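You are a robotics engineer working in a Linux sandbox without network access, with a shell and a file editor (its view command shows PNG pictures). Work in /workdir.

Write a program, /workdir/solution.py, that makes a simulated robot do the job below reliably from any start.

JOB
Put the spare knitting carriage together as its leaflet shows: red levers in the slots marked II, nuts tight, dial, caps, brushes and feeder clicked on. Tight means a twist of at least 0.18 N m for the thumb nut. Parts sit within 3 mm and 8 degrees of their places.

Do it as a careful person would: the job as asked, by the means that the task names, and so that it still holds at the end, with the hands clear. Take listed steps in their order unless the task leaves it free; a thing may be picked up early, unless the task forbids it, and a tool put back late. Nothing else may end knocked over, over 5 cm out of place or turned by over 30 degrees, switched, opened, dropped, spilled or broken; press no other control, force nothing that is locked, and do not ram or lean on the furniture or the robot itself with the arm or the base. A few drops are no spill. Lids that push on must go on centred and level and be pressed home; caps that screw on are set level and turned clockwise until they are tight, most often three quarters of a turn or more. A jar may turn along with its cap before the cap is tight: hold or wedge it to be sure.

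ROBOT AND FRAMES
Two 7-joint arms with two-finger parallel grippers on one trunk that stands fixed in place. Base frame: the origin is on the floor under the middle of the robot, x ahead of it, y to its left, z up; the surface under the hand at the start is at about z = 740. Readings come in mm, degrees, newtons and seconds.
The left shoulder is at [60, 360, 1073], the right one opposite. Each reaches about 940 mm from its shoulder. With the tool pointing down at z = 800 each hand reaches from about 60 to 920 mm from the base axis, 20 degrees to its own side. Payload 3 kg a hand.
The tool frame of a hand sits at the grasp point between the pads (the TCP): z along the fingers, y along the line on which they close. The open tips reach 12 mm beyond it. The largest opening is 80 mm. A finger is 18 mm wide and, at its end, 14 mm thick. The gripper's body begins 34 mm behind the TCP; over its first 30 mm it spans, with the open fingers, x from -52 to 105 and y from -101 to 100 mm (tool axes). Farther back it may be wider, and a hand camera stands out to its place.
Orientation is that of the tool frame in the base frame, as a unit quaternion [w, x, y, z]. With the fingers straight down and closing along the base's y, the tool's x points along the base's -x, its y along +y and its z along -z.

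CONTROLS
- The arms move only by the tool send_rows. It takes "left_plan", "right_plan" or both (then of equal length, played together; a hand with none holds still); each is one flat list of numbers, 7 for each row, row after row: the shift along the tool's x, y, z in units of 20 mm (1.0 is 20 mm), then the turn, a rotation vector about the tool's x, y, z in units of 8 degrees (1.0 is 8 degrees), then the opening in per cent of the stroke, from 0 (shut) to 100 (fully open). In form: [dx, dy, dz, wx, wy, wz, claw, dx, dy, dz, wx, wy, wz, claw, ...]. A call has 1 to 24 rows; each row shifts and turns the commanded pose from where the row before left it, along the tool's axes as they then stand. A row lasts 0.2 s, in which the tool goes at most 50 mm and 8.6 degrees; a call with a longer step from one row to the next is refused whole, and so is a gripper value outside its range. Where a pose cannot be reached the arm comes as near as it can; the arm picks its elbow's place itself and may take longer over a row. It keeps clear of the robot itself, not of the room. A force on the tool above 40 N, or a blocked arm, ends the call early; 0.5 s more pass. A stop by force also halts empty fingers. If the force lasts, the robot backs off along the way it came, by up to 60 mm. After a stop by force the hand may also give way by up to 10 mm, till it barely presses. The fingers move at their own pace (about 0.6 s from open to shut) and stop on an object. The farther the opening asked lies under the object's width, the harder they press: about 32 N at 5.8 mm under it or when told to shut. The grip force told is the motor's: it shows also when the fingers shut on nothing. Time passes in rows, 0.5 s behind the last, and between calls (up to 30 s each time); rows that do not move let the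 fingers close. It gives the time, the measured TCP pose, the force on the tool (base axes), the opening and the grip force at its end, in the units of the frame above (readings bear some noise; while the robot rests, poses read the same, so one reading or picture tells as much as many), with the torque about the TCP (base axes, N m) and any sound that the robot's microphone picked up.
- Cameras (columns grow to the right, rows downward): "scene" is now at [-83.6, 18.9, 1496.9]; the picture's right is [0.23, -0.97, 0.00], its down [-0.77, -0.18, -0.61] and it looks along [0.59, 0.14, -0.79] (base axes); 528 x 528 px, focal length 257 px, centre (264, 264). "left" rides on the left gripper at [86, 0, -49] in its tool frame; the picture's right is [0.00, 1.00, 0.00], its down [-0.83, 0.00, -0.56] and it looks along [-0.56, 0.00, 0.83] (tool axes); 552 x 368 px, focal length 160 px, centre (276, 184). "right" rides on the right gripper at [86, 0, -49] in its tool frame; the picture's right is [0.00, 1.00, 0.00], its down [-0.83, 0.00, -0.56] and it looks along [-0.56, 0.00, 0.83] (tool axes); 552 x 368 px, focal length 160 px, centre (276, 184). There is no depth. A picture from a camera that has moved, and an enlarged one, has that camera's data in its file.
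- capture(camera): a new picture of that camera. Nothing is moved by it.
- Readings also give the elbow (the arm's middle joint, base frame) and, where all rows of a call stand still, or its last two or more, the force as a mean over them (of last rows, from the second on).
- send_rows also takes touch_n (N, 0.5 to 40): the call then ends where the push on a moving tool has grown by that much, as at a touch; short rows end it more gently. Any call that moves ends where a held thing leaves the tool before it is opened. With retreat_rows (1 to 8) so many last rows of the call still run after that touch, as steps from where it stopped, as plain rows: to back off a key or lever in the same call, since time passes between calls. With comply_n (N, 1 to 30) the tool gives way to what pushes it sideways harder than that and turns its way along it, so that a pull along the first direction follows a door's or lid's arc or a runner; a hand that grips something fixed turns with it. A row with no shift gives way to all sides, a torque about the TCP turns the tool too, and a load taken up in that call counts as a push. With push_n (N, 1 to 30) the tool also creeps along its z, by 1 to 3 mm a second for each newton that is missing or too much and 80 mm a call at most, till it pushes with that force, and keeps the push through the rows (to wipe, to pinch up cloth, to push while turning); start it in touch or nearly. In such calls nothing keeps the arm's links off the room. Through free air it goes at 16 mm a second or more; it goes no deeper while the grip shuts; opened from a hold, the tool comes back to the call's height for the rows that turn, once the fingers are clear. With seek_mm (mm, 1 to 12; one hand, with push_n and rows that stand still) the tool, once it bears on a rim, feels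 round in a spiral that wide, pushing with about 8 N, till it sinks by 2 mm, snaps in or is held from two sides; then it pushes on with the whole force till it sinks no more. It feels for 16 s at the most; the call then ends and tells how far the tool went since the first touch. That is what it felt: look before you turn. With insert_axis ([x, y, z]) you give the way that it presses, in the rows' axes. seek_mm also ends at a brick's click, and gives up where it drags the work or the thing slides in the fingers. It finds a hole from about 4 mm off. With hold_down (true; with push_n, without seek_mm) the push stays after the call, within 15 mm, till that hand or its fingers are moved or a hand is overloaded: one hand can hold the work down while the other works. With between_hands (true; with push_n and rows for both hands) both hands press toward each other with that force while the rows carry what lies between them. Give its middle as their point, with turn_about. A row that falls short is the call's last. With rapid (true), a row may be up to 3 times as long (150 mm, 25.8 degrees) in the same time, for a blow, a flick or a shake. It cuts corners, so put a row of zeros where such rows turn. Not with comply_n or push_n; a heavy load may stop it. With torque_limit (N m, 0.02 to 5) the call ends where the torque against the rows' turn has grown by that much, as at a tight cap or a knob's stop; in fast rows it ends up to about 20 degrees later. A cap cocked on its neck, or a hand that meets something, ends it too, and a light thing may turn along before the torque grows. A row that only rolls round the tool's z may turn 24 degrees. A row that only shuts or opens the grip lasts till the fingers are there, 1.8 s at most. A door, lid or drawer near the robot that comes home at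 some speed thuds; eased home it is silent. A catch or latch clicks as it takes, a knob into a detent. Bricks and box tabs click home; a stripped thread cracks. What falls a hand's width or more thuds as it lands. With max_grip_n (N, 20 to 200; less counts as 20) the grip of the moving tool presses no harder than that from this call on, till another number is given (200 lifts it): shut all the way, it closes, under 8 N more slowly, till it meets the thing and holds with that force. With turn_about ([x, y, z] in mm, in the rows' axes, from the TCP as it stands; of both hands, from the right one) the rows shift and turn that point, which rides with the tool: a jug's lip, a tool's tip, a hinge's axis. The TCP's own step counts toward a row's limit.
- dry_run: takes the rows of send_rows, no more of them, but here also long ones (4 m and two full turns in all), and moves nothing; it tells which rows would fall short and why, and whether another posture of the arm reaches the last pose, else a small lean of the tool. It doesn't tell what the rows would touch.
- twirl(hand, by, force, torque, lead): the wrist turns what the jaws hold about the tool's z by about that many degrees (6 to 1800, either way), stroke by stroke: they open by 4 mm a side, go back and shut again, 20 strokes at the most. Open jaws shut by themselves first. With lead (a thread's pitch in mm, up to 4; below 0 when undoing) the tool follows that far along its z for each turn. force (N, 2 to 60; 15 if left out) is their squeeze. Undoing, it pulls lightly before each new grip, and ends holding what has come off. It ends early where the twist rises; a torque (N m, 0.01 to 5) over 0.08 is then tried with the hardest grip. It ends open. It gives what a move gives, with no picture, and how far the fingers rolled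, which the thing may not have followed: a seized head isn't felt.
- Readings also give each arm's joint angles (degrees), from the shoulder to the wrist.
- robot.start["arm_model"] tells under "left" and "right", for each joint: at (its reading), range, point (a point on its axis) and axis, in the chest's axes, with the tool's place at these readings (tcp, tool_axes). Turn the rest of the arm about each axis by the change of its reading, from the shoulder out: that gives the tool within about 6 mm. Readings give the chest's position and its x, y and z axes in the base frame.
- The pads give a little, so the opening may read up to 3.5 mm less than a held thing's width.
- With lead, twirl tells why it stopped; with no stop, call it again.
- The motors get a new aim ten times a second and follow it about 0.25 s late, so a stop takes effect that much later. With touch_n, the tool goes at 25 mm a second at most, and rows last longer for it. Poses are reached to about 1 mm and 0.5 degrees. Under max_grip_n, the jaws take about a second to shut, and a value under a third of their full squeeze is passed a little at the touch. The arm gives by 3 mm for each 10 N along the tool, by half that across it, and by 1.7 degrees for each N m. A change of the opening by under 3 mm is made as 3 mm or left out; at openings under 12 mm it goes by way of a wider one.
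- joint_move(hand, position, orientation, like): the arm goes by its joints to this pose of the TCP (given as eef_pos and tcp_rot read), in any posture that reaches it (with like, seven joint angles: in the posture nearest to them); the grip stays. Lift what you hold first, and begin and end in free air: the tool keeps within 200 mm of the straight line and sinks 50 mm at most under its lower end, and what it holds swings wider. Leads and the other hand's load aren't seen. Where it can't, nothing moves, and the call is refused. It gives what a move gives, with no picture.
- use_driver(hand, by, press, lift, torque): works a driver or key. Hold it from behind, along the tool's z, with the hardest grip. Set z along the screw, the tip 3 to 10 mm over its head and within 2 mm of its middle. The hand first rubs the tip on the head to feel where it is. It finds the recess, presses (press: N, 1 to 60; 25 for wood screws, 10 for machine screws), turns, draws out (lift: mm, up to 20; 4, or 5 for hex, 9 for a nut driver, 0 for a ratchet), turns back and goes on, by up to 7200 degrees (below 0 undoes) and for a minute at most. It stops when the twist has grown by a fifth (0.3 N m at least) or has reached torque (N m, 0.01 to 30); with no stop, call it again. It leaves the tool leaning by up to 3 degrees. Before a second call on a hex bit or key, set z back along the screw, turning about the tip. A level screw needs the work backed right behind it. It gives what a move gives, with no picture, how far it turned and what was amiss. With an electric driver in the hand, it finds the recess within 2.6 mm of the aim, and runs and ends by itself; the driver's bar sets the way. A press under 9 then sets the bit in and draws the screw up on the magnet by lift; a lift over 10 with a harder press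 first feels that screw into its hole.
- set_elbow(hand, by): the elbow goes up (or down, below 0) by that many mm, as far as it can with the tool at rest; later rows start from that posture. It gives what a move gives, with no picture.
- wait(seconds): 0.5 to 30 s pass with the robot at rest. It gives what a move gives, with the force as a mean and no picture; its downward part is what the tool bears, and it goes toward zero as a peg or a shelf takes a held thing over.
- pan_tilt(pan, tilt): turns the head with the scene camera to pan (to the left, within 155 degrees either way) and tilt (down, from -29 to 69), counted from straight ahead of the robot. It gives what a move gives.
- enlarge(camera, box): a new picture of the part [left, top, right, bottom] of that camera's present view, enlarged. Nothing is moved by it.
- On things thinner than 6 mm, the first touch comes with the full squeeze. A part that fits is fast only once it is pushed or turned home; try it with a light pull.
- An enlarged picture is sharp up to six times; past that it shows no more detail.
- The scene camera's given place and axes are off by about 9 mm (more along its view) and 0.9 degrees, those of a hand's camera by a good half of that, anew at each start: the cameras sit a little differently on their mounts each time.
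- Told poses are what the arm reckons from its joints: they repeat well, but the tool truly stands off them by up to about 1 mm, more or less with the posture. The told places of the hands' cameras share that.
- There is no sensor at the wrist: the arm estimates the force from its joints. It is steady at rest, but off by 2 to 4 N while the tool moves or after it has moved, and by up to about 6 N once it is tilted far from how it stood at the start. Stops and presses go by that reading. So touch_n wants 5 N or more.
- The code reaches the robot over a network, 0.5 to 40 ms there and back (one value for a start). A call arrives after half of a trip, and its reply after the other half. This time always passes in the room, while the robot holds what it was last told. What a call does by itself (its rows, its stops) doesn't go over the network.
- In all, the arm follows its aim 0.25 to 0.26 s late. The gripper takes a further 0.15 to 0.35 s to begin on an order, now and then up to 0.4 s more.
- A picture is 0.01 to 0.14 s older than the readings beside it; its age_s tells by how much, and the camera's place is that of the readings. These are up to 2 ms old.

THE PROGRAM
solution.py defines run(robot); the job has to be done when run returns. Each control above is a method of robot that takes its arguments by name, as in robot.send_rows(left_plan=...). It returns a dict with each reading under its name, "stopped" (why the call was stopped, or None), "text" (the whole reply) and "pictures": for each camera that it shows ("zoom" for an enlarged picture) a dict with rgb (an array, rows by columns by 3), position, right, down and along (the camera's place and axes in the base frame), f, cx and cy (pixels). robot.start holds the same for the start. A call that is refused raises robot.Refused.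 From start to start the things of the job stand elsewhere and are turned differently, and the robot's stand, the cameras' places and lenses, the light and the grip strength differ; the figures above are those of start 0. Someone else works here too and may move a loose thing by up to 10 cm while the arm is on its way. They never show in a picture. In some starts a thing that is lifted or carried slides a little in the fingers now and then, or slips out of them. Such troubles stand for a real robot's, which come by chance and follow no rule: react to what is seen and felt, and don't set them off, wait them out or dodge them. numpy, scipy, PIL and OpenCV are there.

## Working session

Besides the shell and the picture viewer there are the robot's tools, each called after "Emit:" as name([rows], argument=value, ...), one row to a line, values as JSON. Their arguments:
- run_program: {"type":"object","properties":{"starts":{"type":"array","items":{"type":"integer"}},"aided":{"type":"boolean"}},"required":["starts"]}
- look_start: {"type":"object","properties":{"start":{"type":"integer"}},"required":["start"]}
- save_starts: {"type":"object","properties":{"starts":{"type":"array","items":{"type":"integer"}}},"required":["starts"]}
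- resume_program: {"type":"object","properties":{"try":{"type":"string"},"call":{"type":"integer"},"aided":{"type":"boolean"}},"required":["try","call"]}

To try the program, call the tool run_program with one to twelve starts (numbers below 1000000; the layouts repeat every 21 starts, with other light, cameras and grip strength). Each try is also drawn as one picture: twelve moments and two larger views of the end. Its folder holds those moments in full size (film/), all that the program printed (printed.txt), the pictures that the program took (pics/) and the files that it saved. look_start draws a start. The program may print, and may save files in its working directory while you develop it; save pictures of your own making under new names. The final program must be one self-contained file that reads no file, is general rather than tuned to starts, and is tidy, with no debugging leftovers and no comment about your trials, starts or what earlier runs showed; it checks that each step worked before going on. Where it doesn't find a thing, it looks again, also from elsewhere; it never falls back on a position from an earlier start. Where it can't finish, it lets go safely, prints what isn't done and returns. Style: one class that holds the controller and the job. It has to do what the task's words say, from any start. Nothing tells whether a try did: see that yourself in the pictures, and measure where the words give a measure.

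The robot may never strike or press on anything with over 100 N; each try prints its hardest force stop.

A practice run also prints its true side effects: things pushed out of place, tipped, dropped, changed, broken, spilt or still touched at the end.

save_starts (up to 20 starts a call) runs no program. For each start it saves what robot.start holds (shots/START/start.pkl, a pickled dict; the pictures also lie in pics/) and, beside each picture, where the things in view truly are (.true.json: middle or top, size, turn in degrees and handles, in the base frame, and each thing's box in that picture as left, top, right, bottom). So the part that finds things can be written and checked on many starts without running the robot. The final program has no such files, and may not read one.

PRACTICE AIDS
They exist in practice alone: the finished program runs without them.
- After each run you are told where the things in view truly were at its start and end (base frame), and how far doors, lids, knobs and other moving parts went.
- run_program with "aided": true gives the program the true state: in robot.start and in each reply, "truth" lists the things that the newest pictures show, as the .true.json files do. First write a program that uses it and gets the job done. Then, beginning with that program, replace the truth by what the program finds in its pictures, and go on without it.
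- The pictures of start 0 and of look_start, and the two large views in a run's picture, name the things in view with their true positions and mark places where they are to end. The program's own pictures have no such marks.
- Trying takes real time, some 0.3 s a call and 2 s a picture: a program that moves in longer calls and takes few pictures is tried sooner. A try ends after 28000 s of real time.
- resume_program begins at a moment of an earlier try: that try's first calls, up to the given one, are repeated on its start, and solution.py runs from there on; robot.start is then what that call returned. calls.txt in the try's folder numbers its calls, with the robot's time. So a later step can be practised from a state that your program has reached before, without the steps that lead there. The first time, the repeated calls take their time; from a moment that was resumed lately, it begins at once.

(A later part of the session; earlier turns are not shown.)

```bash
cd /workdir; cat src/b_vision.py
```

```text
# ---------------------------------------------------------------- pictures

# Brightness and two colour differences, in which shadows change little.
TONE = np.array([[0.333, 0.333, 0.333], [1.2, -1.2, 0.0], [0.6, 0.6, -1.2]], np.float32)
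DIRECTIONS = 12
# Colours against the wood's: red over green, green over blue, and a quarter of the brightness (all logarithmic).
COLOURS = [('wood', (-0.02, -0.03, 0.03)), ('wood', (0.04, 0.03, -0.2)), ('pale', (-0.22, -0.28, 0.1)),
           ('pale', (-0.22, -0.28, -0.04)), ('pale or black', (-0.2, -0.28, -0.18)), ('black', (-0.1, -0.18, -0.33)),
           ('red', (0.68, -0.13, -0.15)), ('orange', (0.36, 0.42, -0.08)), ('yellow', (-0.03, 0.68, -0.03)),
           ('teal', (-0.88, -0.39, -0.1)), ('blue', (-0.54, -0.78, -0.08)), ('green', (-0.7, 0.2, -0.12))]
TINTS = np.float32([tint for _, tint in COLOURS])


def make_view(picture, hand, wood=None):
    """A hand camera's picture with its lens and told pose; screens are solids (camera frame) that block its view."""
    told = pose(picture['position'])
    told[:3, :3] = Rotation.from_matrix(np.column_stack([picture[k] for k in ('right', 'down', 'along')])).as_matrix()
    return dict(rgb=cv2.GaussianBlur(np.asarray(picture['rgb'], np.float32), (0, 0), 0.8), f=picture['f'],
                centre=np.array([picture['cx'], picture['cy']], float), told=told, turn=np.eye(4), hand=hand,
                wood=wood, screens=[])


def project(view, points):
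    """Pixels of points that are given in the camera's frame."""
    return points[..., :2] / np.maximum(points[..., 2:], 1.0) * view['f'] + view['centre']


def pixels_at(image, uv):
    uv = (uv - 0.5).astype(np.float32)
    return cv2.remap(image, uv[..., 0], uv[..., 1], cv2.INTER_LINEAR, borderMode=cv2.BORDER_REPLICATE)


def in_picture(view, uv, border=3):
    height, width = view['rgb'].shape[:2]
    return (uv > border).all(-1) & (uv < [width - border, height - border]).all(-1)


def edge_samples(view, shape, T, count):
    """About count points on the edges that a shape at T (camera frame) shows, with their image normals."""
    eye = inv(T)[:3, 3]
    edges, fraction, contour = visible_edges(shape, eye, count)
    along = shape['b'][edges] - shape['a'][edges]
    points = shape['a'][edges] + fraction[:, None] * along
    seen = apply(T, points)
    uv = project(view, seen)
    tangent = unit(project(view, apply(T, points + 0.05 * unit(along))) - uv)
    normal = np.stack([tangent[:, 1], -tangent[:, 0]], 1)
    outward = project(view, apply(T, points + 0.05 * (shape['n1'][edges] + shape['n2'][edges]))) - uv
    normal *= np.where((outward * normal).sum(1) < 0, -1, 1)[:, None]
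    samples = dict(points=points, uv=uv, normal=normal, contour=contour, polarity=shape['polarity'][edges] * contour,
                   shown=(seen[:, 2] > 15) & in_picture(view, uv), scale=view['f'] / np.maximum(seen[:, 2], 15))
    free = ~hidden(seen, np.zeros(3), view['screens'], 0.6)
    return {key: value[free] for key, value in samples.items()}


def match_edges(view, shape, T, reach, count):
    """The shape's edge points, each with the picture's edge that lies within reach (mm) along its normal."""
    samples = edge_samples(view, shape, T, count)
    match = {key: value[samples['shown']] for key, value in samples.items()}
    if len(match['uv']) == 0:
        return dict(match, found=match['uv'], strength=match['scale'])
    uv, normal = match['uv'], match['normal']
    reach = max(2.0, reach * np.median(match['scale']))
    step = 0.5 if reach <= 6 else 1.0
    offsets = step * np.arange(-np.ceil(reach / step) - 2, np.ceil(reach / step) + 3)
    line = uv[:, None] + offsets[None, :, None] * normal[:, None]
    tangent = np.stack([-normal[:, 1], normal[:, 0]], 1)[:, None]
    profile = sum(pixels_at(view['rgb'], line + k * tangent) for k in (-2, -1, 0, 1, 2)) / 5
    profile = (profile / (profile.mean(1, keepdims=True) + 40)) @ TONE.T
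    slope = (profile[:, 2:] - profile[:, :-2]) / (2 * step)
    strength = np.linalg.norm(slope, axis=2)
    strength[match['polarity'][:, None] * slope[..., 0] < 0] = 0
    middle, offsets = strength[:, 1:-1], offsets[2:-2]
    peak = (middle >= strength[:, :-2]) & (middle > strength[:, 2:])
    k = (peak * np.sqrt(middle) * np.exp(-0.75 * (offsets / reach) ** 2)).argmax(1)
    rows = np.arange(len(uv))
    before, best, after = strength[rows, k], strength[rows, k + 1], strength[rows, k + 2]
    shift = np.clip(0.5 * (before - after) / np.minimum(before - 2 * best + after, -1e-9), -1, 1)
    return dict(match, found=uv + (offsets[k] + step * shift)[:, None] * normal, strength=best * peak[rows, k])


def fit_edges(views, shape, poses_of, sigma, reaches, count=250, first=None):
    """Moves a shape's edges onto those of the pictures.

    poses_of(x) gives the shape's pose in each camera's frame, and x is expected within sigma of zero. The first
    edges may be sought from other poses. Returns x and, for each picture, the share of the edge points that it
    confirms.
    """
    sigma = np.append(sigma, 0.08)      # the last unknown is how much all contours seem grown
    x = np.zeros(len(sigma))

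    def misses(x):
        return np.concatenate([((m['found'] - project(v, apply(T, m['points']))) * m['normal']).sum(1) / m['scale']
                               - x[-1] * m['contour'] for v, T, m in zip(views, poses_of(x[:-1]), matches)])

    for reach in reaches:
        matches = [match_edges(v, shape, T, reach, count) for v, T in zip(views, first or poses_of(x[:-1]))]
        strength = np.concatenate([m['strength'] for m in matches])
        noise = np.hypot(0.12, 0.4 / np.concatenate([m['scale'] for m in matches]))
        crowd = np.concatenate([np.full(len(m['scale']), max(len(m['scale']), 100)) for m in matches])
        trust = np.clip(strength / 0.04, 0, 1) * (strength > 0.008) * 30 / crowd / noise ** 2
        miss = misses(x)
        slope = np.stack([(miss - misses(x + 0.01 * e)) / 0.01 for e in np.eye(len(x))], 1)
        step = np.zeros(len(x))
        for widen in (100 if first else 3, 2, 1.5, 1, 1, 1, 1):
            weight = trust / (1 + ((miss - slope @ step) / (widen * np.maximum(noise, reach / 5))) ** 2)
            step = np.linalg.solve(slope.T @ (weight[:, None] * slope) + np.diag(sigma ** -2),
                                   slope.T @ (weight * miss) - x / sigma ** 2)
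        x, first = x + step, None
    confirmed = (abs(miss - slope @ step) < 2.2 * noise) & (strength > 0.012)
    ends = np.cumsum([len(m['scale']) for m in matches])[:-1]
    return x[:-1], [part.sum() / max(len(part), 30) for part in np.split(confirmed, ends)]


def edge_maps(view, spread):
    """For each direction, how clearly (0 to 255) the picture has such an edge within spread pixels."""
    key = ('edges', spread)
    if key not in view:
        tone = np.log(view['rgb'] + 40) @ TONE.T
        gx, gy = (cv2.Sobel(tone, cv2.CV_32F, *order, scale=0.125) for order in ((1, 0), (0, 1)))
        straight, oblique = (gx * gx - gy * gy).sum(2), 2 * (gx * gy).sum(2)
        strength = np.clip(np.hypot(straight, oblique) ** 0.5 / 0.03 - 0.25, 0, 1)
        angle = 0.5 * np.arctan2(oblique, straight)
        disc = cv2.getStructuringElement(cv2.MORPH_ELLIPSE, (2 * spread + 1, 2 * spread + 1))
        maps = (np.uint8(255.5 * strength * np.cos(angle - k * np.pi / DIRECTIONS) ** 20) for k in range(DIRECTIONS))
        view[key] = np.stack([cv2.blur(cv2.dilate(m, disc), (spread + 1 | 1,) * 2) for m in maps])
    return view[key]


def colour_mask(view, colour):
    """Which pixels have this colour (255) and which not (0), judged against the table's wood as that camera sees it."""
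    if 'colours' not in view:
        log = np.log(view['rgb'] + 8) - view['wood']
        tint = np.stack([log[..., 0] - log[..., 1], log[..., 1] - log[..., 2], 0.25 * log.mean(2)], -1)
        view['colours'] = np.uint8([np.argmin(((row[:, None] - TINTS) ** 2).sum(2), 1) for row in tint])
    if colour not in view:
        view[colour] = np.uint8([255 * (colour in name) for name, _ in COLOURS])[view['colours']]
    return view[colour]


def wood_of(pictures):
    """The table's colour (logarithmic) in pictures that show mostly table."""
    log = np.log(np.concatenate([np.reshape(p, (-1, 3))[::7] for p in pictures]) + 8.0)
    return np.median(log[(log[:, 0] - log[:, 2] > 0.42) & (log[:, 0] - log[:, 1] < 0.6)], 0).astype(np.float32)


def score_shifts(view, camera, shape, T, shifts, step, mask):
    """How well the picture shows a shape at T, moved by each of the shifts (step mm apart).

    Edges count, and so does a contour with the mask's colour inside and not outside.
    """
    local = inv(camera) @ T
    samples = edge_samples(view, shape, local, 80)
    scale = view['f'] / np.linalg.norm(local[:3, 3])
    maps = edge_maps(view, int(np.clip(round(0.5 * step * scale - 0.7), 0, 12)))
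    normal, contour = samples['normal'], samples['contour']
    direction = np.round(np.arctan2(normal[:, 1], normal[:, 0]) * DIRECTIONS / np.pi).astype(int) % DIRECTIONS
    seen, moves = apply(local, samples['points']), shifts @ camera[:3, :3]
    across = normal * (0.5 * step * scale + 1.5)

    def look_up(image, uv, *layer):
        inside = in_picture(view, uv)
        u, v = np.moveaxis((uv * inside[..., None]).astype(int), -1, 0)
        return np.where(inside, image[(*layer, v, u)], 64).mean(1) / 255

    def tint(moves, chosen, side):
        return look_up(mask, project(view, seen[chosen] + moves[:, None]) + side * across[chosen])

    def score(moves):
        edges = look_up(maps, project(view, seen + moves[:, None]), direction)
        return edges if mask is None else 0.6 * edges + 0.4 * (tint(moves, contour, -1) - tint(moves, contour, 1))

    contour, scores, likely = np.flatnonzero(contour), np.zeros(len(shifts)), np.arange(len(shifts))
    if len(contour) < 8:
        return scores
    if mask is not None and len(shifts) > 30:
        likely = likely[tint(moves, contour[::max(1, len(contour) // 10)], -1) > 0.26]
    for k in range(0, len(likely), 500):
        scores[likely[k:k + 500]] = score(moves[likely[k:k + 500]])
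    return scores


def lattice(xs, ys, zs):
    return np.stack(np.meshgrid(xs, ys, zs), -1).reshape(-1, 3).astype(float)


def grid_within(radius, step):
    """Level shifts on a grid, up to a radius."""
    line = step * np.arange(-(radius // step), radius // step + 1)
    shifts = lattice(line, line, [0])
    return shifts[np.linalg.norm(shifts, axis=1) <= radius]


def search_shape(view, camera, shape, colour, places, step, attitudes, most=1):
    """The likeliest poses of a shape, as (score, pose), among the places (step mm apart) and attitudes."""
    mask = colour_mask(view, colour) if colour else None
    size = np.ptp(shape['a'], axis=0).max()
    seen = apply(inv(camera), places + (0, 0, apply(attitudes[0], shape['a'])[:, 2].mean()))
    uv = project(view, seen)
    keep = in_picture(view, uv) & (seen[:, 2] > 15)
    if colour and keep.any():
        window = int(size * view['f'] / np.median(seen[keep, 2])) | 1
        keep[keep] = cv2.blur(mask, (window, window))[tuple(uv[keep].astype(int).T[::-1])] > 12
    places = places[keep]
    scores, chosen = np.zeros(len(places)), np.zeros(len(places), int)
    cells = np.floor(places[:, :2] / (0.3 * (camera[2, 3] - places[:, 2:]))) @ (1, 1000)
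    for cell in np.unique(cells):
        group = np.flatnonzero(cells == cell)
        middle = places[group].mean(0)
        table = np.array([score_shifts(view, camera, shape, pose(middle) @ attitude, places[group] - middle, step, mask)
                          for attitude in attitudes])
        scores[group], chosen[group] = table.max(0), table.argmax(0)
    best = []
    while len(best) < most and len(scores) and scores.max() > 0.2:
        k = scores.argmax()
        best.append((scores[k], pose(places[k]) @ attitudes[chosen[k]]))
        scores[np.linalg.norm(places - places[k], axis=1) < 0.4 * size] = 0
    return best


def seen_from_above(views, area, height):
    """Pictures taken from one place, joined into that of a camera looking straight down with a pixel to the mm."""
    told = views[0]['told']
    above = np.array([[0, 1, 0], [1, 0, 0], [0, 0, -1.0]])
    turn = np.eye(4)
    turn[:3, :3] = told[:3, :3].T @ above
    (x0, x1), (y0, y1) = area
    f, centre = told[2, 3] - height, (told[1, 3] - y0, told[0, 3] - x0)
    u, v = np.meshgrid(np.arange(y1 - y0) + 0.5 - centre[0], np.arange(x1 - x0) + 0.5 - centre[1])
    rays = apply(turn, np.stack([u, v, np.full(u.shape, f)], -1))
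    rgb = np.zeros(u.shape + (3,), np.float32) + np.exp(views[0]['wood']) - 8
    for view in sorted(views, key=lambda view: view['f']):
        uv = project(view, rays)
        inside = in_picture(view, uv, 1)
        rgb[inside] = pixels_at(view['rgb'], uv)[inside]
    return dict(views[0], rgb=rgb, f=f, centre=np.array(centre), turn=turn, screens=[])
```

```bash
cd /workdir; for s in 24; do echo == $s; grep -E "MOVE|INJECT|TROUBLE|LOCATED|PUSH|LOST|bad grasp" runs/028_start$s/notes.txt | cut -c1-180 | head -50; done
```

```text
== 24
 45   64s MOVE 0 stitch cam fit left cost 2.36 [0 0 0] from [394.13 -110.40 739.84] to [632.86 185.73 761.83] tilts 0.00 0.02
 68  136s MOVE 1 stitch cam fit right cost 3.81 [0 0 0] from [750.67 -139.28 739.84] to [633.65 114.06 761.85] tilts 0.01 0.02
 81  157s INJECT stitch cam at [-10.29 -55.75 59.34] pitch -16.96
101  194s LOCATED stitch cam 1.00 tilt 0.41 yaw 51.33 [632.59 117.65 773.41]
101  194s MOVE 1 stitch cam fetch left cost 22.67 [0 0 -16] from [632.65 117.65 765.91] to [470.00 120.00 739.84] tilts 0.41 0.00
114  220s MOVE 1 stitch cam fit left cost 0.84 [0 0 0] from [470.00 120.00 739.84] to [633.65 114.06 761.85] tilts 0.00 0.02
132  239s MOVE 2 raising cam fit left cost 9.04 [0 0 0] from [493.70 -220.02 739.84] to [692.93 150.36 761.83] tilts 0.01 0.02
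143  254s INJECT raising cam at [-35.04 -162.90 62.99] pitch 12.48
164  291s LOCATED raising cam 0.87 tilt 1.05 yaw 60.30 [560.25 -39.03 747.34]
164  291s MOVE 2 raising cam fetch right cost 22.34 [0 0 0] from [560.25 -39.03 739.84] to [420.00 -55.00 739.84] tilts 0.00 0.00
177  318s MOVE 2 raising cam fit left cost 10.84 [0 0 0] from [420.00 -55.00 739.84] to [692.93 150.36 761.83] tilts 0.00 0.02
198  352s MOVE 3 hold lever fit left cost 3.60 [0 0 0] from [609.16 -98.84 739.85] to [629.33 237.73 761.81] tilts 0.02 0.02
210  371s INJECT hold lever at [-62.68 3.52 81.75] pitch 8.24
228  406s LOCATED hold lever 0.90 tilt 91.23 yaw 27.94 [598.25 162.97 767.22]
228  406s MOVE 3 hold lever fetch left cost 77.37 [15.00 -28.00 48.23 25.75 8.00] from [584.12 155.47 767.57] to [459.46 139.41 743.58] tilts 91.23 48.23
260  485s LOCATED hold lever 0.93 tilt 92.50 yaw 27.85 [474.77 147.17 745.96]
276  527s LOCATED stitch cam 1.03 tilt 1.59 yaw 0.51 [633.37 186.10 769.07]
276  527s MOVE 3 hold lever fetch right cost 20.97 [-15 0 0] from [822.92 -163.28 739.84] to [695.00 -130.00 739.84] tilts 0.01 0.00
288  554s INJECT hold lever at [125.29 -310.95 38.97] pitch -21.45
306  583s LOCATED hold lever 0.90 tilt 90.44 yaw -153.68 [781.06 -128.21 745.65]
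306  583s MOVE 3 hold lever fetch left cost 58.20 [-12.00 48.00 -32.50 28.92 14.00] from [460.64 139.70 746.65] to [466.08 87.35 742.54] tilts 92.50 32.50
337  652s LOCATED hold lever 0.86 tilt 92.65 yaw 68.40 [473.09 101.76 746.00]
337  652s MOVE 3 hold lever fetch left cost 54.84 [-22.00 44.00 -26.65 23.13 14.00] from [467.21 86.90 746.74] to [446.66 138.02 742.09] tilts 92.65 26.65
369  722s LOCATED hold lever 0.94 tilt 89.65 yaw 107.82 [441.76 154.60 745.63]
369  722s MOVE 3 hold lever fetch right cost 51.46 [48.00 -28.00 13.65 9.76 14.00] from [446.65 139.37 745.53] to [471.16 116.41 741.02] tilts 89.65 13.65
375  748s MOVE 3 hold lever fetch right cost 65.11 [0.00 48.00 -42.44 55.89 14.00] from [766.72 -135.30 745.77] to [698.03 -140.36 743.23] tilts 90.44 42.44
406  813s LOCATED hold lever 0.91 tilt 92.49 yaw -74.38 [693.04 -123.98 745.64]
406  813s MOVE 3 hold lever fetch left cost 57.53 [-12.00 48.00 -32.49 28.92 14.00] from [697.33 -139.38 746.34] to [637.25 -133.72 742.54] tilts 92.49 32.49
440  892s LOCATED hold lever 0.92 tilt 92.78 yaw -160.12 [651.86 -127.54 745.91]
440  892s MOVE 3 hold lever fetch right cost 60.16 [-12.00 48.00 -32.78 29.15 14.00] from [636.83 -132.97 746.68] to [686.64 -127.74 742.56] tilts 92.78 32.78
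472  966s LOCATED hold lever 0.88 tilt 92.62 yaw 160.09 [701.80 -132.09 745.78]
472  966s MOVE 3 hold lever fetch right cost 53.61 [-28.00 48.00 -16.62 13.24 14.00] from [686.77 -126.63 746.51] to [640.70 -128.44 741.28] tilts 92.62 16.62
509 1053s LOCATED hold lever 1.00 tilt 0.59 yaw 160.14 [639.21 -128.57 755.84]
509 1053s MOVE 3 hold lever fit left cost 3.39 [0 0 0] from [639.21 -128.57 739.84] to [629.33 237.73 761.81] tilts 0.00 0.02
531 1097s PUSH hold lever left located True cost 67.87 [465.54 178.25 758.02] [447.58 159.12 758.02] up [-0.29 0.96 -0.02]
552 1134s LOCATED hold lever 0.92 tilt 89.58 yaw 105.83 [441.48 151.95 745.75]
552 1134s MOVE 4 hold lever fetch right cost 51.60 [48.00 -28.00 13.58 9.75 14.00] from [445.85 136.55 745.63] to [471.03 116.39 741.02] tilts 89.58 13.58
558 1160s PUSH hold lever right located True cost 68.15 [465.62 174.51 758.04] [447.04 156.01 758.04] up [-0.26 0.97 -0.03]
586 1218s LOCATED hold lever 0.87 tilt 88.80 yaw 103.31 [441.67 149.86 746.24]
586 1218s MOVE 4 hold lever fetch right cost 51.80 [48.00 -28.00 12.80 9.62 14.00] from [445.37 134.30 745.90] to [470.82 116.55 740.95] tilts 88.80 12.80
594 1261s PUSH hold lever right located True cost 70.94 [429.71 177.70 758.66] [435.17 152.27 758.66] up [-0.21 0.98 -0.03]
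617 1306s LOCATED hold lever 0.92 tilt 88.88 yaw 105.69 [446.39 129.71 745.88]
617 1306s MOVE 4 hold lever fetch right cost 51.30 [48.00 -28.00 12.88 9.64 14.00] from [450.72 114.31 745.57] to [470.96 91.57 740.96] tilts 88.88 12.88
654 1388s LOCATED hold lever 0.95 tilt 0.44 yaw 107.21 [470.38 90.36 755.84]
654 1388s MOVE 4 hold lever fit left cost 1.62 [0 0 0] from [470.38 90.36 739.84] to [631.08 62.19 761.87] tilts 0.00 0.02
672 1418s MOVE 5 slip lever fit left cost 0.79 [0 0 0] from [405.37 61.62 739.84] to [697.86 238.08 761.80] tilts 0.01 0.02
683 1433s INJECT slip lever at [-24.33 52.06 92.97] pitch 10.69
706 1465s LOST slip lever [647.78 209.70 864.78]
722 1492s LOCATED stitch cam 1.04 tilt 2.82 yaw 0.35 [633.16 186.17 769.38]
738 1523s LOCATED hold lever 1.00 tilt 0.46 yaw 0.44 [629.25 237.49 777.85]
```

```bash
cd /workdir; for s in 39; do echo == $s; grep -E "MOVE|INJECT|TROUBLE|LOCATED|PUSH|LOST|bad grasp|put down|closed|joints|pushed" runs/028_start$s/notes.txt | cut -c1-220 | head -60; done
```

```text
== 39
 45   64s MOVE 0 nut fetch left cost 17.19 [0 0 0] from [758.75 108.98 740.11] to [695.00 -30.00 740.07] tilts 0.00 0.00
 55  114s closed 24.60 of 26 at [0.69 -0.42 -0.54] F [-0.20 -0.10 1.10] 39.00
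 58  120s put down [0.76 -0.36 0.07] [-1.40 0.60 4.90] 24.60  
 61  124s MOVE 0 stitch cam fetch right cost 26.56 [0 -7 0] from [843.38 -190.87 740.07] to [695.00 -180.00 740.07] tilts 0.01 0.00
 70  142s closed 27.70 of 28 at [0.37 -0.53 -0.21] F [-0.10 1.20 1.90] 38.70
 73  148s put down [0.89 -0.03 0.78] [1.90 1.20 3.20] 27.70  
 76  153s MOVE 0 stitch cam fit right cost 10.48 [0 0 0] from [695.00 -180.00 740.07] to [632.64 185.54 762.05] tilts 0.00 0.03
 84  167s closed 27.10 of 28 at [0.55 0.02 0.01] F [0.30 1.00 2.30] 39.40
 96  186s MOVE 1 stitch cam fetch right cost 33.99 [-28 0 8] from [869.36 -117.50 740.07] to [695.00 -155.00 740.07] tilts 0.01 0.00
103  198s closed 36.20 of 37.50 at [0.89 0.12 0.33] F [0.80 1.10 1.10] 38.90
106  205s put down [0.48 0.04 -0.42] [-0.40 1.40 1.20] 36.20  
110  211s MOVE 1 stitch cam fit right cost 4.05 [0 0 0] from [693.60 -154.37 740.07] to [632.41 113.04 762.08] tilts 0.00 0.03
117  222s closed 27.10 of 28 at [0.59 0.08 0.30] F [1.00 1.80 1.20] 39.50
128  237s MOVE 2 raising cam fit left cost 12.15 [0 0 0] from [588.65 -99.95 740.07] to [692.48 149.17 762.06] tilts 0.01 0.03
138  258s closed 25.10 of 26 at [0.19 -0.22 -1.22] F [-0.90 -1.10 1.30] 38.50
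143  266s INJECT raising cam at [18.62 -30.42 85.62] pitch 18.09
161  298s LOCATED raising cam 1.02 tilt 0.69 yaw -176.71 [771.68 116.11 747.57]
177  332s LOCATED stitch cam 1.01 tilt 1.46 yaw 0.04 [632.22 185.41 769.39]
193  371s LOCATED stitch cam 1.00 tilt 1.46 yaw 0.18 [632.58 113.39 769.40]
193  371s MOVE 2 raising cam fetch left cost 35.84 [-15 0 0] from [771.68 116.11 740.07] to [570.00 -55.00 740.07] tilts 0.00 0.00
200  392s closed 54.70 of 55 at [-0.01 -0.23 0.53] F [0.10 -1.30 2.70] 38.70
203  400s put down [0.10 -0.56 -0.01] [0.20 -0.50 2.50] 54.70  
206  405s MOVE 2 raising cam fit left cost 8.58 [0 0 0] from [570.00 -55.00 740.07] to [692.48 149.17 762.06] tilts 0.00 0.03
213  416s closed 25.10 of 26 at [-0.26 -0.52 -0.55] F [-0.60 -0.70 -0.10] 38.80
224  431s MOVE 3 hold lever fit left cost 2.11 [0 0 0] from [365.03 -211.20 740.07] to [629.40 238.00 762.03] tilts 0.01 0.03
231  442s closed 11.20 of 12 at [0.08 -0.39 -0.35] F [-0.40 -1.10 0.50] 39.50
236  449s INJECT hold lever at [-68.95 -10.02 87.91] pitch -18.72
254  478s LOCATED hold lever 0.90 tilt 92.16 yaw -101.77 [562.01 107.99 767.16]
254  478s MOVE 3 hold lever fetch right cost 65.48 [-28.00 48.00 -16.16 13.19 26.00] from [565.25 123.64 767.76] to [470.91 99.36 741.46] tilts 92.16 16.16
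264  515s closed 16.40 of 12 at [-2.23 1.80 -0.48] F [-6.50 3.10 0.20] 38.90
268  521s put down [1.04 1.94 30.69] [-0.10 -0.80 1.90] 16.60 touch 
273  529s put down [-1.23 1.39 27.49] [0.40 1.50 8.20] 16.40 touch 
297  573s LOCATED hold lever 0.91 tilt 96.25 yaw -85.95 [453.21 108.48 776.79]
313  625s LOCATED stitch cam 1.00 tilt 7.55 yaw -0.58 [536.12 179.31 784.24]
313  625s TROUBLE misplaced stitch cam [-96.51 -5.83 14.75] 7.55
313  625s MOVE 2 stitch cam fetch right cost 20.59 [-15 0 0] from [535.34 179.91 776.80] to [495.00 70.00 740.07] tilts 7.55 0.00
323  672s closed 34.80 of 28 at [0.72 0.38 -0.19] F [0.00 0.90 2.20] 39.60
326  676s INJECT stitch cam at [-136.16 -63.18 50.18] pitch 10.34
349  720s LOCATED stitch cam 0.99 tilt 3.67 yaw 3.96 [536.41 81.07 781.56]
349  720s MOVE 2 stitch cam fetch right cost 16.12 [0 0 0] from [536.23 81.52 774.07] to [495.00 70.00 740.07] tilts 3.67 0.00
357  742s bad grasp touch  [1.92 0.43 13.97]
360  746s TROUBLE clear away the stitch cam - the fingers did not close well on the stitch cam
379  780s LOCATED stitch cam 0.97 tilt 5.03 yaw 3.96 [537.11 81.76 781.65]
379  780s MOVE 2 stitch cam fetch left cost 16.22 [0 0 0] from [536.45 81.76 774.18] to [495.00 70.00 740.07] tilts 5.03 0.00
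384  792s bad grasp touch  [0.31 -0.68 12.36]
387  796s TROUBLE clear away the stitch cam - the fingers did not close well on the stitch cam
403  823s LOCATED stitch cam 0.99 tilt 5.02 yaw 3.86 [537.49 81.45 781.94]
403  823s MOVE 2 stitch cam fetch left cost 23.57 [0 0 0] from [536.84 81.38 774.47] to [495.00 70.00 740.07] tilts 5.02 0.00
410  841s closed 37.00 of 37.50 at [-0.28 0.02 -0.90] F [0.30 -0.90 2.00] 39.40
413  848s joints [509.00 69.70 793.80] [506.19 70.70 779.66] [-6.20 33.70 35.70 127.30 -41.30 29.90 -114.40]
413  848s TROUBLE clear away the stitch cam - the left hand did not arrive (the arm fell short)
415  850s joints [509.60 68.80 790.80] [506.19 70.70 779.66] [-6.10 34.20 35.60 126.90 -41.20 30.30 -114.50]
415  850s TROUBLE put down the stitch cam - the left hand did not arrive (stopped in row 4 (left hand): the force on the tool passed its limit at 52 N (the readings are from after the stop); the commanded pose is now the
417  851s joints [509.00 69.30 790.20] [506.19 70.70 779.66] [-5.90 34.30 35.50 126.90 -41.50 30.40 -114.80]
417  851s TROUBLE put down the stitch cam - the left hand did not arrive (the arm fell short)
419  852s joints [508.80 69.60 790.40] [506.19 70.70 779.66] [-5.80 34.00 35.30 127.10 -41.80 30.10 -114.40]
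419  852s TROUBLE put down the stitch cam - the left hand did not arrive (stopped in row 4 (left hand): the force on the tool passed its limit at 48 N (the readings are from after the stop); the commanded pose is now the
421  854s joints [508.80 69.60 790.20] [506.19 70.70 779.66] [-5.90 34.30 35.40 126.80 -41.40 30.50 -114.40]
421  854s TROUBLE put down the stitch cam - the left hand did not arrive (the arm fell short)
423  855s joints [509.60 70.00 790.60] [506.19 70.70 779.66] [-5.90 34.10 35.40 127.00 -41.60 30.10 -114.20]
```

```bash
cd /workdir; for s in 23; do echo == $s; grep -E "MOVE|INJECT|TROUBLE|LOCATED|PUSH|LOST|bad grasp|put down|closed|joints|pushed" runs/028_start$s/notes.txt | grep -n "" | awk -F: '{print}' | grep -n "cap" | head -3; grep -E "MOVE|INJECT|TROUBLE|LOCATED|PUSH|LOST|bad grasp|put down|closed|joints|pushed" runs/028_start$s/notes.txt | cut -c1-200 | awk '/MOVE 12/{f=1} f' | head -30; done; echo; grep -E "INJECT|TROUBLE|LOCATED|PUSH|LOST|bad grasp" runs/028_start23/notes.txt | cut -c1-150 | head -50
```

```text
== 23
1:1: 45   64s MOVE 0 cap fetch left cost 18.97 [0 0 0] from [817.63 172.66 739.98] to [645.00 295.00 739.98] tilts 0.00 0.00
81:81:701 1253s MOVE 12 cap fit left cost 0.34 [0 0 0] from [645.00 295.00 739.98] to [724.90 168.37 793.99] tilts 0.00 0.01
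83:83:712 1266s INJECT cap at [0.15 126.37 86.69] pitch -24.48
701 1253s MOVE 12 cap fit left cost 0.34 [0 0 0] from [645.00 295.00 739.98] to [724.90 168.37 793.99] tilts 0.00 0.01
708 1263s closed 16.80 of 18 at [-0.02 -0.38 -0.23] F [-1.80 -1.50 2.80] 33.60
712 1266s INJECT cap at [0.15 126.37 86.69] pitch -24.48
747 1326s LOCATED cap 0.54 tilt 86.92 yaw -93.93 [694.88 203.64 764.34]
747 1326s MOVE 12 cap fit left cost 0.36 [0 0 0] from [399.78 -260.75 739.98] to [724.90 168.37 793.99] tilts 0.01 0.01
755 1354s closed 16.80 of 18 at [0.34 0.14 -0.51] F [-0.60 -2.20 3.00] 33.80
769 1375s TROUBLE fit a cap - the fingers cannot get at the cap
798 1432s LOCATED cap 1.04 tilt 0.28 yaw 16.85 [725.62 167.90 802.17]
798 1432s MOVE 13 cap fetch left cost 24.06 [0 0 0] from [725.60 167.87 794.17] to [670.00 345.00 739.98] tilts 0.28 0.00
817 1464s LOCATED cap 0.52 tilt 84.23 yaw 173.47 [695.56 203.86 764.18]
817 1464s TROUBLE fit a cap - the fingers cannot get at the cap
846 1528s LOCATED cap 1.05 tilt 0.41 yaw -20.70 [725.57 168.04 802.43]
846 1528s MOVE 13 cap fetch left cost 24.06 [0 0 0] from [725.61 168.07 794.43] to [670.00 345.00 739.98] tilts 0.41 0.00
853 1541s closed 17.10 of 18 at [-0.83 -0.11 -0.33] F [-1.40 -3.10 2.00] 33.90
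855 1545s joints [676.00 340.90 801.40] [669.16 344.89 778.85] [-17.00 36.90 18.60 111.80 -18.90 33.40 -44.70]
855 1545s TROUBLE clear away the cap - the left hand did not arrive (the arm fell short)
857 1546s joints [677.30 343.30 802.90] [669.16 344.89 778.85] [-17.50 36.70 18.90 111.60 -18.40 33.80 -45.30]
857 1546s TROUBLE put down the cap - the left hand did not arrive (stopped in row 3 (left hand): the force on the tool passed its limit at 50 N (the readings are from after the stop); the commanded po
859 1548s joints [676.20 345.20 802.10] [669.16 344.89 778.85] [-17.40 36.70 18.60 111.60 -18.30 34.10 -44.90]
859 1548s TROUBLE put down the cap - the left hand did not arrive (stopped in row 5 (left hand): the force on the tool passed its limit at 43 N (the readings are from after the stop); the commanded po
861 1550s joints [676.30 345.40 801.70] [669.16 344.89 778.85] [-17.50 36.80 18.70 111.60 -18.10 33.90 -45.30]
861 1550s TROUBLE put down the cap - the left hand did not arrive (stopped in row 5 (left hand): the force on the tool passed its limit at 42 N (the readings are from after the stop); the commanded po
863 1551s joints [675.00 346.00 801.30] [669.16 344.89 778.85] [-17.30 36.70 18.30 112.10 -18.50 32.90 -44.70]
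863 1551s TROUBLE put down the cap - the left hand did not arrive (the arm fell short)
865 1552s joints [675.70 346.20 801.90] [669.16 344.89 778.85] [-17.80 36.70 18.80 112.00 -17.90 33.50 -45.50]
865 1552s TROUBLE put down the cap - the left hand did not arrive (stopped in row 3 (left hand): the force on the tool passed its limit at 48 N (the readings are from after the stop); the commanded po
867 1554s joints [675.00 346.30 801.20] [669.16 344.89 778.85] [-17.10 36.70 18.20 112.10 -18.50 33.10 -44.60]
867 1554s TROUBLE put down the cap - the left hand did not arrive (the arm fell short)
869 1555s joints [675.80 346.00 801.90] [669.16 344.89 778.85] [-17.60 36.70 18.70 111.90 -17.80 33.60 -45.40]
869 1555s TROUBLE put down the cap - the left hand did not arrive (stopped in row 3 (left hand): the force on the tool passed its limit at 49 N (the readings are from after the stop); the commanded po

 72  142s INJECT stitch cam at [-147.73 -55.64 46.83] pitch 12.41
 92  174s LOCATED stitch cam 0.99 tilt 89.92 yaw -19.25 [540.55 60.74 753.25]
111  230s PUSH stitch cam right located True cost 66.81 [564.18 48.02 781.50] [539.62 56.70 781.50] up [0.94 -0.33 0.00]
138  284s LOCATED stitch cam 1.05 tilt 1.52 yaw 48.84 [522.86 66.73 747.48]
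167  331s INJECT raising cam at [28.69 -15.01 96.83] pitch 16.46
185  362s LOCATED raising cam 0.98 tilt 10.84 yaw 174.90 [716.43 100.20 771.50]
266  509s INJECT hold lever at [-14.86 -238.82 41.48] pitch 2.86
286  543s LOCATED hold lever 0.96 tilt 0.37 yaw -120.32 [650.24 -135.77 755.98]
381  693s INJECT tripper at [23.77 -140.27 88.26] pitch 14.17
407  729s LOST tripper [726.89 -1.30 843.99]
439  771s LOCATED tripper 0.91 tilt 179.87 yaw 59.37 [629.31 -160.39 748.39]
449  812s INJECT tripper at [-49.10 -230.81 52.18] pitch 20.21
469  842s LOCATED tripper 0.91 tilt 179.67 yaw 60.07 [634.47 -137.20 748.43]
498  906s LOCATED tripper 0.83 tilt 89.48 yaw -53.20 [668.03 -106.96 749.05]
526  967s LOCATED tripper 1.00 tilt 0.42 yaw -39.22 [617.84 -134.40 748.98]
592 1064s LOCATED dial 0.98 tilt 0.63 yaw 12.32 [711.42 -204.25 748.48]
638 1137s INJECT handle at [19.24 157.58 130.19] pitch 5.36
656 1170s LOCATED handle 0.75 tilt 92.01 yaw -156.84 [668.66 267.87 766.91]
683 1227s LOCATED handle 0.85 tilt 0.13 yaw 59.25 [699.92 402.56 766.18]
712 1266s INJECT cap at [0.15 126.37 86.69] pitch -24.48
747 1326s LOCATED cap 0.54 tilt 86.92 yaw -93.93 [694.88 203.64 764.34]
769 1375s TROUBLE fit a cap - the fingers cannot get at the cap
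798 1432s LOCATED cap 1.04 tilt 0.28 yaw 16.85 [725.62 167.90 802.17]
817 1464s LOCATED cap 0.52 tilt 84.23 yaw 173.47 [695.56 203.86 764.18]
817 1464s TROUBLE fit a cap - the fingers cannot get at the cap
846 1528s LOCATED cap 1.05 tilt 0.41 yaw -20.70 [725.57 168.04 802.43]
855 1545s TROUBLE clear away the cap - the left hand did not arrive (the arm fell short)
857 1546s TROUBLE put down the cap - the left hand did not arrive (stopped in row 3 (left hand): the force on the tool passed its limit at 50 N (the r
859 1548s TROUBLE put down the cap - the left hand did not arrive (stopped in row 5 (left hand): the force on the tool passed its limit at 43 N (the r
861 1550s TROUBLE put down the cap - the left hand did not arrive (stopped in row 5 (left hand): the force on the tool passed its limit at 42 N (the r
863 1551s TROUBLE put down the cap - the left hand did not arrive (the arm fell short)
865 1552s TROUBLE put down the cap - the left hand did not arrive (stopped in row 3 (left hand): the force on the tool passed its limit at 48 N (the r
867 1554s TROUBLE put down the cap - the left hand did not arrive (the arm fell short)
869 1555s TROUBLE put down the cap - the left hand did not arrive (stopped in row 3 (left hand): the force on the tool passed its limit at 49 N (the r
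871 1557s TROUBLE put down the cap - the left hand did not arrive (the arm fell short)
873 1558s TROUBLE put down the cap - the left hand did not arrive (stopped in row 3 (left hand): the force on the tool passed its limit at 55 N (the r
875 1560s TROUBLE put down the cap - the left hand did not arrive (stopped in row 5 (left hand): the force on the tool passed its limit at 42 N (the r
877 1561s TROUBLE put down the cap - the left hand did not arrive (the arm fell short)
879 1562s TROUBLE put down the cap - the left hand did not arrive (stopped in row 3 (left hand): the force on the tool passed its limit at 50 N (the r
881 1564s TROUBLE put down the cap - the left hand did not arrive (the arm fell short)
883 1565s TROUBLE put down the cap - the left hand did not arrive (stopped in row 2 (left hand): the force on the tool passed its limit at 47 N (the r
885 1566s TROUBLE put down the cap - the left hand did not arrive (the arm fell short)
887 1568s TROUBLE put down the cap - the left hand did not arrive (stopped in row 2 (left hand): the force on the tool passed its limit at 47 N (the r
889 1569s TROUBLE put down the cap - the left hand did not arrive (stopped in row 5 (left hand): the force on the tool passed its limit at 41 N (the r
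891 1571s TROUBLE put down the cap - the left hand did not arrive (the arm fell short)
893 1572s TROUBLE put down the cap - the left hand did not arrive (stopped in row 3 (left hand): the force on the tool passed its limit at 51 N (the r
895 1574s TROUBLE put down the cap - the left hand did not arrive (stopped in row 5 (left hand): the force on the tool passed its limit at 42 N (the r
897 1575s TROUBLE put down the cap - the left hand did not arrive (stopped in row 5 (left hand): the force on the tool passed its limit at 42 N (the r
899 1577s TROUBLE put down the cap - the left hand did not arrive (the arm fell short)
901 1578s TROUBLE put down the cap - the left hand did not arrive (stopped in row 3 (left hand): the force on the tool passed its limit at 50 N (the r
```

```bash
cd /workdir; for s in 27; do echo == $s; grep -E "MOVE|INJECT|TROUBLE|LOCATED|PUSH|LOST|bad grasp|down \[" runs/028_start$s/notes.txt | cut -c1-200 | awk '/MOVE 12/{f=1} f' | head -40; done
```

```text
== 27
694 1250s MOVE 12 cap fit left cost 0.52 [0 0 0] from [566.84 -158.19 739.58] to [673.81 318.68 793.56] tilts 0.01 0.02
706 1272s INJECT cap at [-48.98 16.91 85.40] pitch -18.98
724 1301s LOCATED cap 0.94 tilt 0.13 yaw 40.95 [590.88 221.43 771.51]
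724 1301s MOVE 12 cap fetch left cost 39.96 [0.00 0.00 0.00 9.00 5.00] from [590.86 221.42 763.51] to [445.00 195.00 739.58] tilts 0.13 0.00
734 1322s put down [0.63 -0.50 1.83] [1.40 -0.50 0.40] 16.60 touch 
737 1327s MOVE 12 cap fit left cost 0.60 [0 0 0] from [445.00 195.00 739.58] to [673.81 318.68 793.56] tilts 0.00 0.02
752 1346s down [0.99 -0.50 9.28] F [1.00 -0.90 -0.30] w 17.00 touch 
760 1353s down [0.55 -0.07 9.18] F [-0.50 -2.80 1.30] w 17.00 touch 
761 1370s down [-3.25 -0.37 8.88] F [2.10 -1.70 7.40] w 17.00  the left tool went since the first touch: [-3.2, -0.1, -0.1]
770 1379s down [0.55 -0.25 9.28] F [1.40 0.00 1.20] w 17.00 touch 
771 1396s down [4.65 -3.15 8.98] F [1.40 3.50 7.00] w 17.00  the left tool went since the first touch: [4.7, -3.0, 0.0]
772 1397s TROUBLE fit a cap - the cap did not go into its place
776 1405s put down [0.83 -0.22 0.46] [1.30 0.30 -0.10] 17.00 touch 
779 1410s MOVE 12 cap fit left cost 1.14 [0 0 0] from [695.00 495.00 739.58] to [674.45 318.39 793.56] tilts 0.00 0.02
794 1426s down [0.41 -0.47 10.04] F [0.40 1.10 0.60] w 17.00 touch 
802 1434s down [0.32 0.20 9.94] F [1.30 0.00 -0.20] w 17.00 touch 
803 1451s down [-2.88 -0.30 9.54] F [3.40 -6.50 6.60] w 17.00  the left tool went since the first touch: [-3.0, -0.3, -0.1]
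812 1459s down [0.50 -0.23 10.04] F [1.40 -0.40 -0.70] w 17.00 touch 
813 1476s down [6.10 -1.83 9.34] F [1.20 7.00 7.90] w 17.00  the left tool went since the first touch: [5.3, -1.9, -0.1]
814 1478s TROUBLE fit a cap - the cap did not go into its place
818 1485s put down [-0.17 0.08 1.22] [1.80 -0.60 -0.60] 17.00 touch 
821 1489s MOVE 12 cap fit left cost 2.20 [0 0 0] from [695.00 495.00 739.58] to [674.86 318.64 793.56] tilts 0.00 0.02
836 1506s down [-0.18 -0.13 10.00] F [2.50 0.10 0.80] w 17.00 touch 
844 1514s down [0.26 -0.05 9.90] F [1.90 0.30 0.50] w 17.00 touch 
845 1531s down [-3.34 0.45 9.50] F [2.20 -4.40 6.10] w 17.00  the left tool went since the first touch: [-3.5, 0.8, -0.2]
854 1539s down [-0.06 -0.00 10.10] F [1.80 1.90 1.30] w 17.00 touch 
855 1556s down [5.24 -3.80 9.60] F [1.90 3.60 6.60] w 16.60  the left tool went since the first touch: [5.0, -3.8, 0.0]
856 1558s TROUBLE fit a cap - the cap did not go into its place
860 1567s put down [-0.20 0.46 1.48] [0.30 0.30 -0.10] 16.60 touch 
863 1572s MOVE 12 cap fit left cost 3.71 [0 0 0] from [695.00 495.00 739.58] to [674.82 318.99 793.56] tilts 0.00 0.02
879 1590s down [0.27 -0.20 9.74] F [1.80 0.40 2.10] w 16.60 touch 
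887 1598s down [-0.31 0.67 9.84] F [1.70 0.00 0.10] w 16.60 touch 
888 1615s down [-3.21 0.17 9.54] F [0.10 -2.70 5.00] w 16.60  the left tool went since the first touch: [-2.7, 0.2, 0.0]
897 1623s down [-0.20 -0.73 9.84] F [2.90 -0.40 2.20] w 16.60 touch 
898 1640s down [4.70 -3.53 9.24] F [2.10 4.40 6.40] w 16.60  the left tool went since the first touch: [4.7, -3.1, -0.2]
899 1642s TROUBLE fit a cap - the cap did not go into its place
904 1652s put down [0.85 0.34 1.12] [0.20 -0.90 0.00] 16.60 touch 
907 1657s MOVE 12 cap fit left cost 8.52 [0 0 0] from [695.00 495.00 739.58] to [675.07 318.38 793.56] tilts 0.00 0.02
922 1673s down [-0.39 -0.23 9.98] F [-0.20 0.20 -1.30] w 17.00 touch 
930 1680s down [0.59 0.27 9.88] F [2.70 0.10 -1.40] w 17.00 touch 
```

```bash
cd /workdir; ls runs/028_start27/ | grep -E "^f(72|73|74)" | tr '\n' ' '; ls runs/028_start23/ | grep -E "^f(72|73|74|80|81)" | tr '\n' ' '; cat dev/mont.py; tail -5 runs/028_start23/printed.txt | cut -c1-600; ls runs/028_start23 | grep -v -E "^f[0-9]|^state"
```

```text
f720.jpg f724.jpg f727.jpg f740.jpg f745.jpg f748.jpg f749.jpg f720.jpg f721.jpg f722.jpg f723.jpg f726.jpg f727.jpg f731.jpg f732.jpg f736.jpg f737.jpg f738.jpg f739.jpg f742.jpg f743.jpg f746.jpg f747.jpg f801.jpg f805.jpg f806.jpg f807.jpg f808.jpg f811.jpg f812.jpg f816.jpg f817.jpg import sys
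from PIL import Image, ImageDraw
def mont(files, out, cols=2, scale=1.0, label=True):
    ims=[Image.open(f).convert('RGB') if isinstance(f,str) else f for f in files]
    ims=[i.resize((int(i.width*scale),int(i.height*scale)),Image.LANCZOS) for i in ims]
    w=max(i.width for i in ims); h=max(i.height for i in ims)
    rows=(len(ims)+cols-1)//cols
    M=Image.new('RGB',(w*cols,h*rows))
    for k,i in enumerate(ims):
        M.paste(i,((k%cols)*w,(k//cols)*h))
        if label and isinstance(files[k],str):
            ImageDraw.Draw(M).text(((k%cols)*w+2,(k//cols)*h+2),'/'.join(files[k].split('/')[-2:])[:-4],fill=(255,0,255))
    M.save(out)
if __name__=='__main__':
    mont(sys.argv[4:],sys.argv[1],int(sys.argv[2]),float(sys.argv[3]))
915 1588s TROUBLE put down the cap - the left hand did not arrive (stopped in row 3 (left hand): the force on the tool passed its limit at 53 N (the readings are from after the stop); the commanded pose is now the measured one)
917 1589s TROUBLE put down the cap - the left hand did not arrive (stopped in row 5 (left hand): the force on the tool passed its limit at 43 N (the readings are from after the stop); the commanded pose is now the measured one)
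919 1591s TROUBLE put down the cap - the left hand did not arrive (the arm fell short)
Giving up: there seems to be no way to put down the cap.
Not done: clear away the cap, fit a cap, fit a sinker plate, fit a nut, run a nut down, fit a nut, run a nut down, tighten a nut, tighten a nut, fit a feeder, fit a brush, fit a brush.
calls.txt
film
film.png
log.pkl
notes.txt
pics
printed.txt
solution.py
```

```bash
cd /workdir; python3 dev/mont.py /tmp/m.png 3 0.9 runs/028_start27/f705.jpg runs/028_start27/f72{0,4,7}.jpg runs/028_start27/f740.jpg runs/028_start23/f7{42,46}.jpg runs/028_start23/f81{2,6}.jpg 2>&1 || python3 dev/mont.py /tmp/m.png 3 0.9 runs/028_start27/f72{0,4,7}.jpg runs/028_start27/f740.jpg runs/028_start23/f7{42,46}.jpg runs/028_start23/f81{2,6}.jpg; ls runs/028_start23/pics | tail -3; ls runs/028_start23/film
```

```text
Traceback (most recent call last):
  File "/workdir/dev/mont.py", line 15, in <module>
    mont(sys.argv[4:],sys.argv[1],int(sys.argv[2]),float(sys.argv[3]))
    ~~~~^^^^^^^^^^^^^^^^^^^^^^^^^^^^^^^^^^^^^^^^^^^^^^^^^^^^^^^^^^^^^^
  File "/workdir/dev/mont.py", line 4, in mont
    ims=[Image.open(f).convert('RGB') if isinstance(f,str) else f for f in files]
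         ~~~~~~~~~~^^^
FileNotFoundError: [Errno 2] No such file or directory: 'runs/028_start27/f705.jpg'
903_zoom.png
906_zoom.json
906_zoom.png
00_0s.png
01_44s.png
02_107s.png
03_172s.png
04_275s.png
05_383s.png
06_532s.png
07_733s.png
08_970s.png
09_1195s.png
10_1400s.png
11_1602s.png
```

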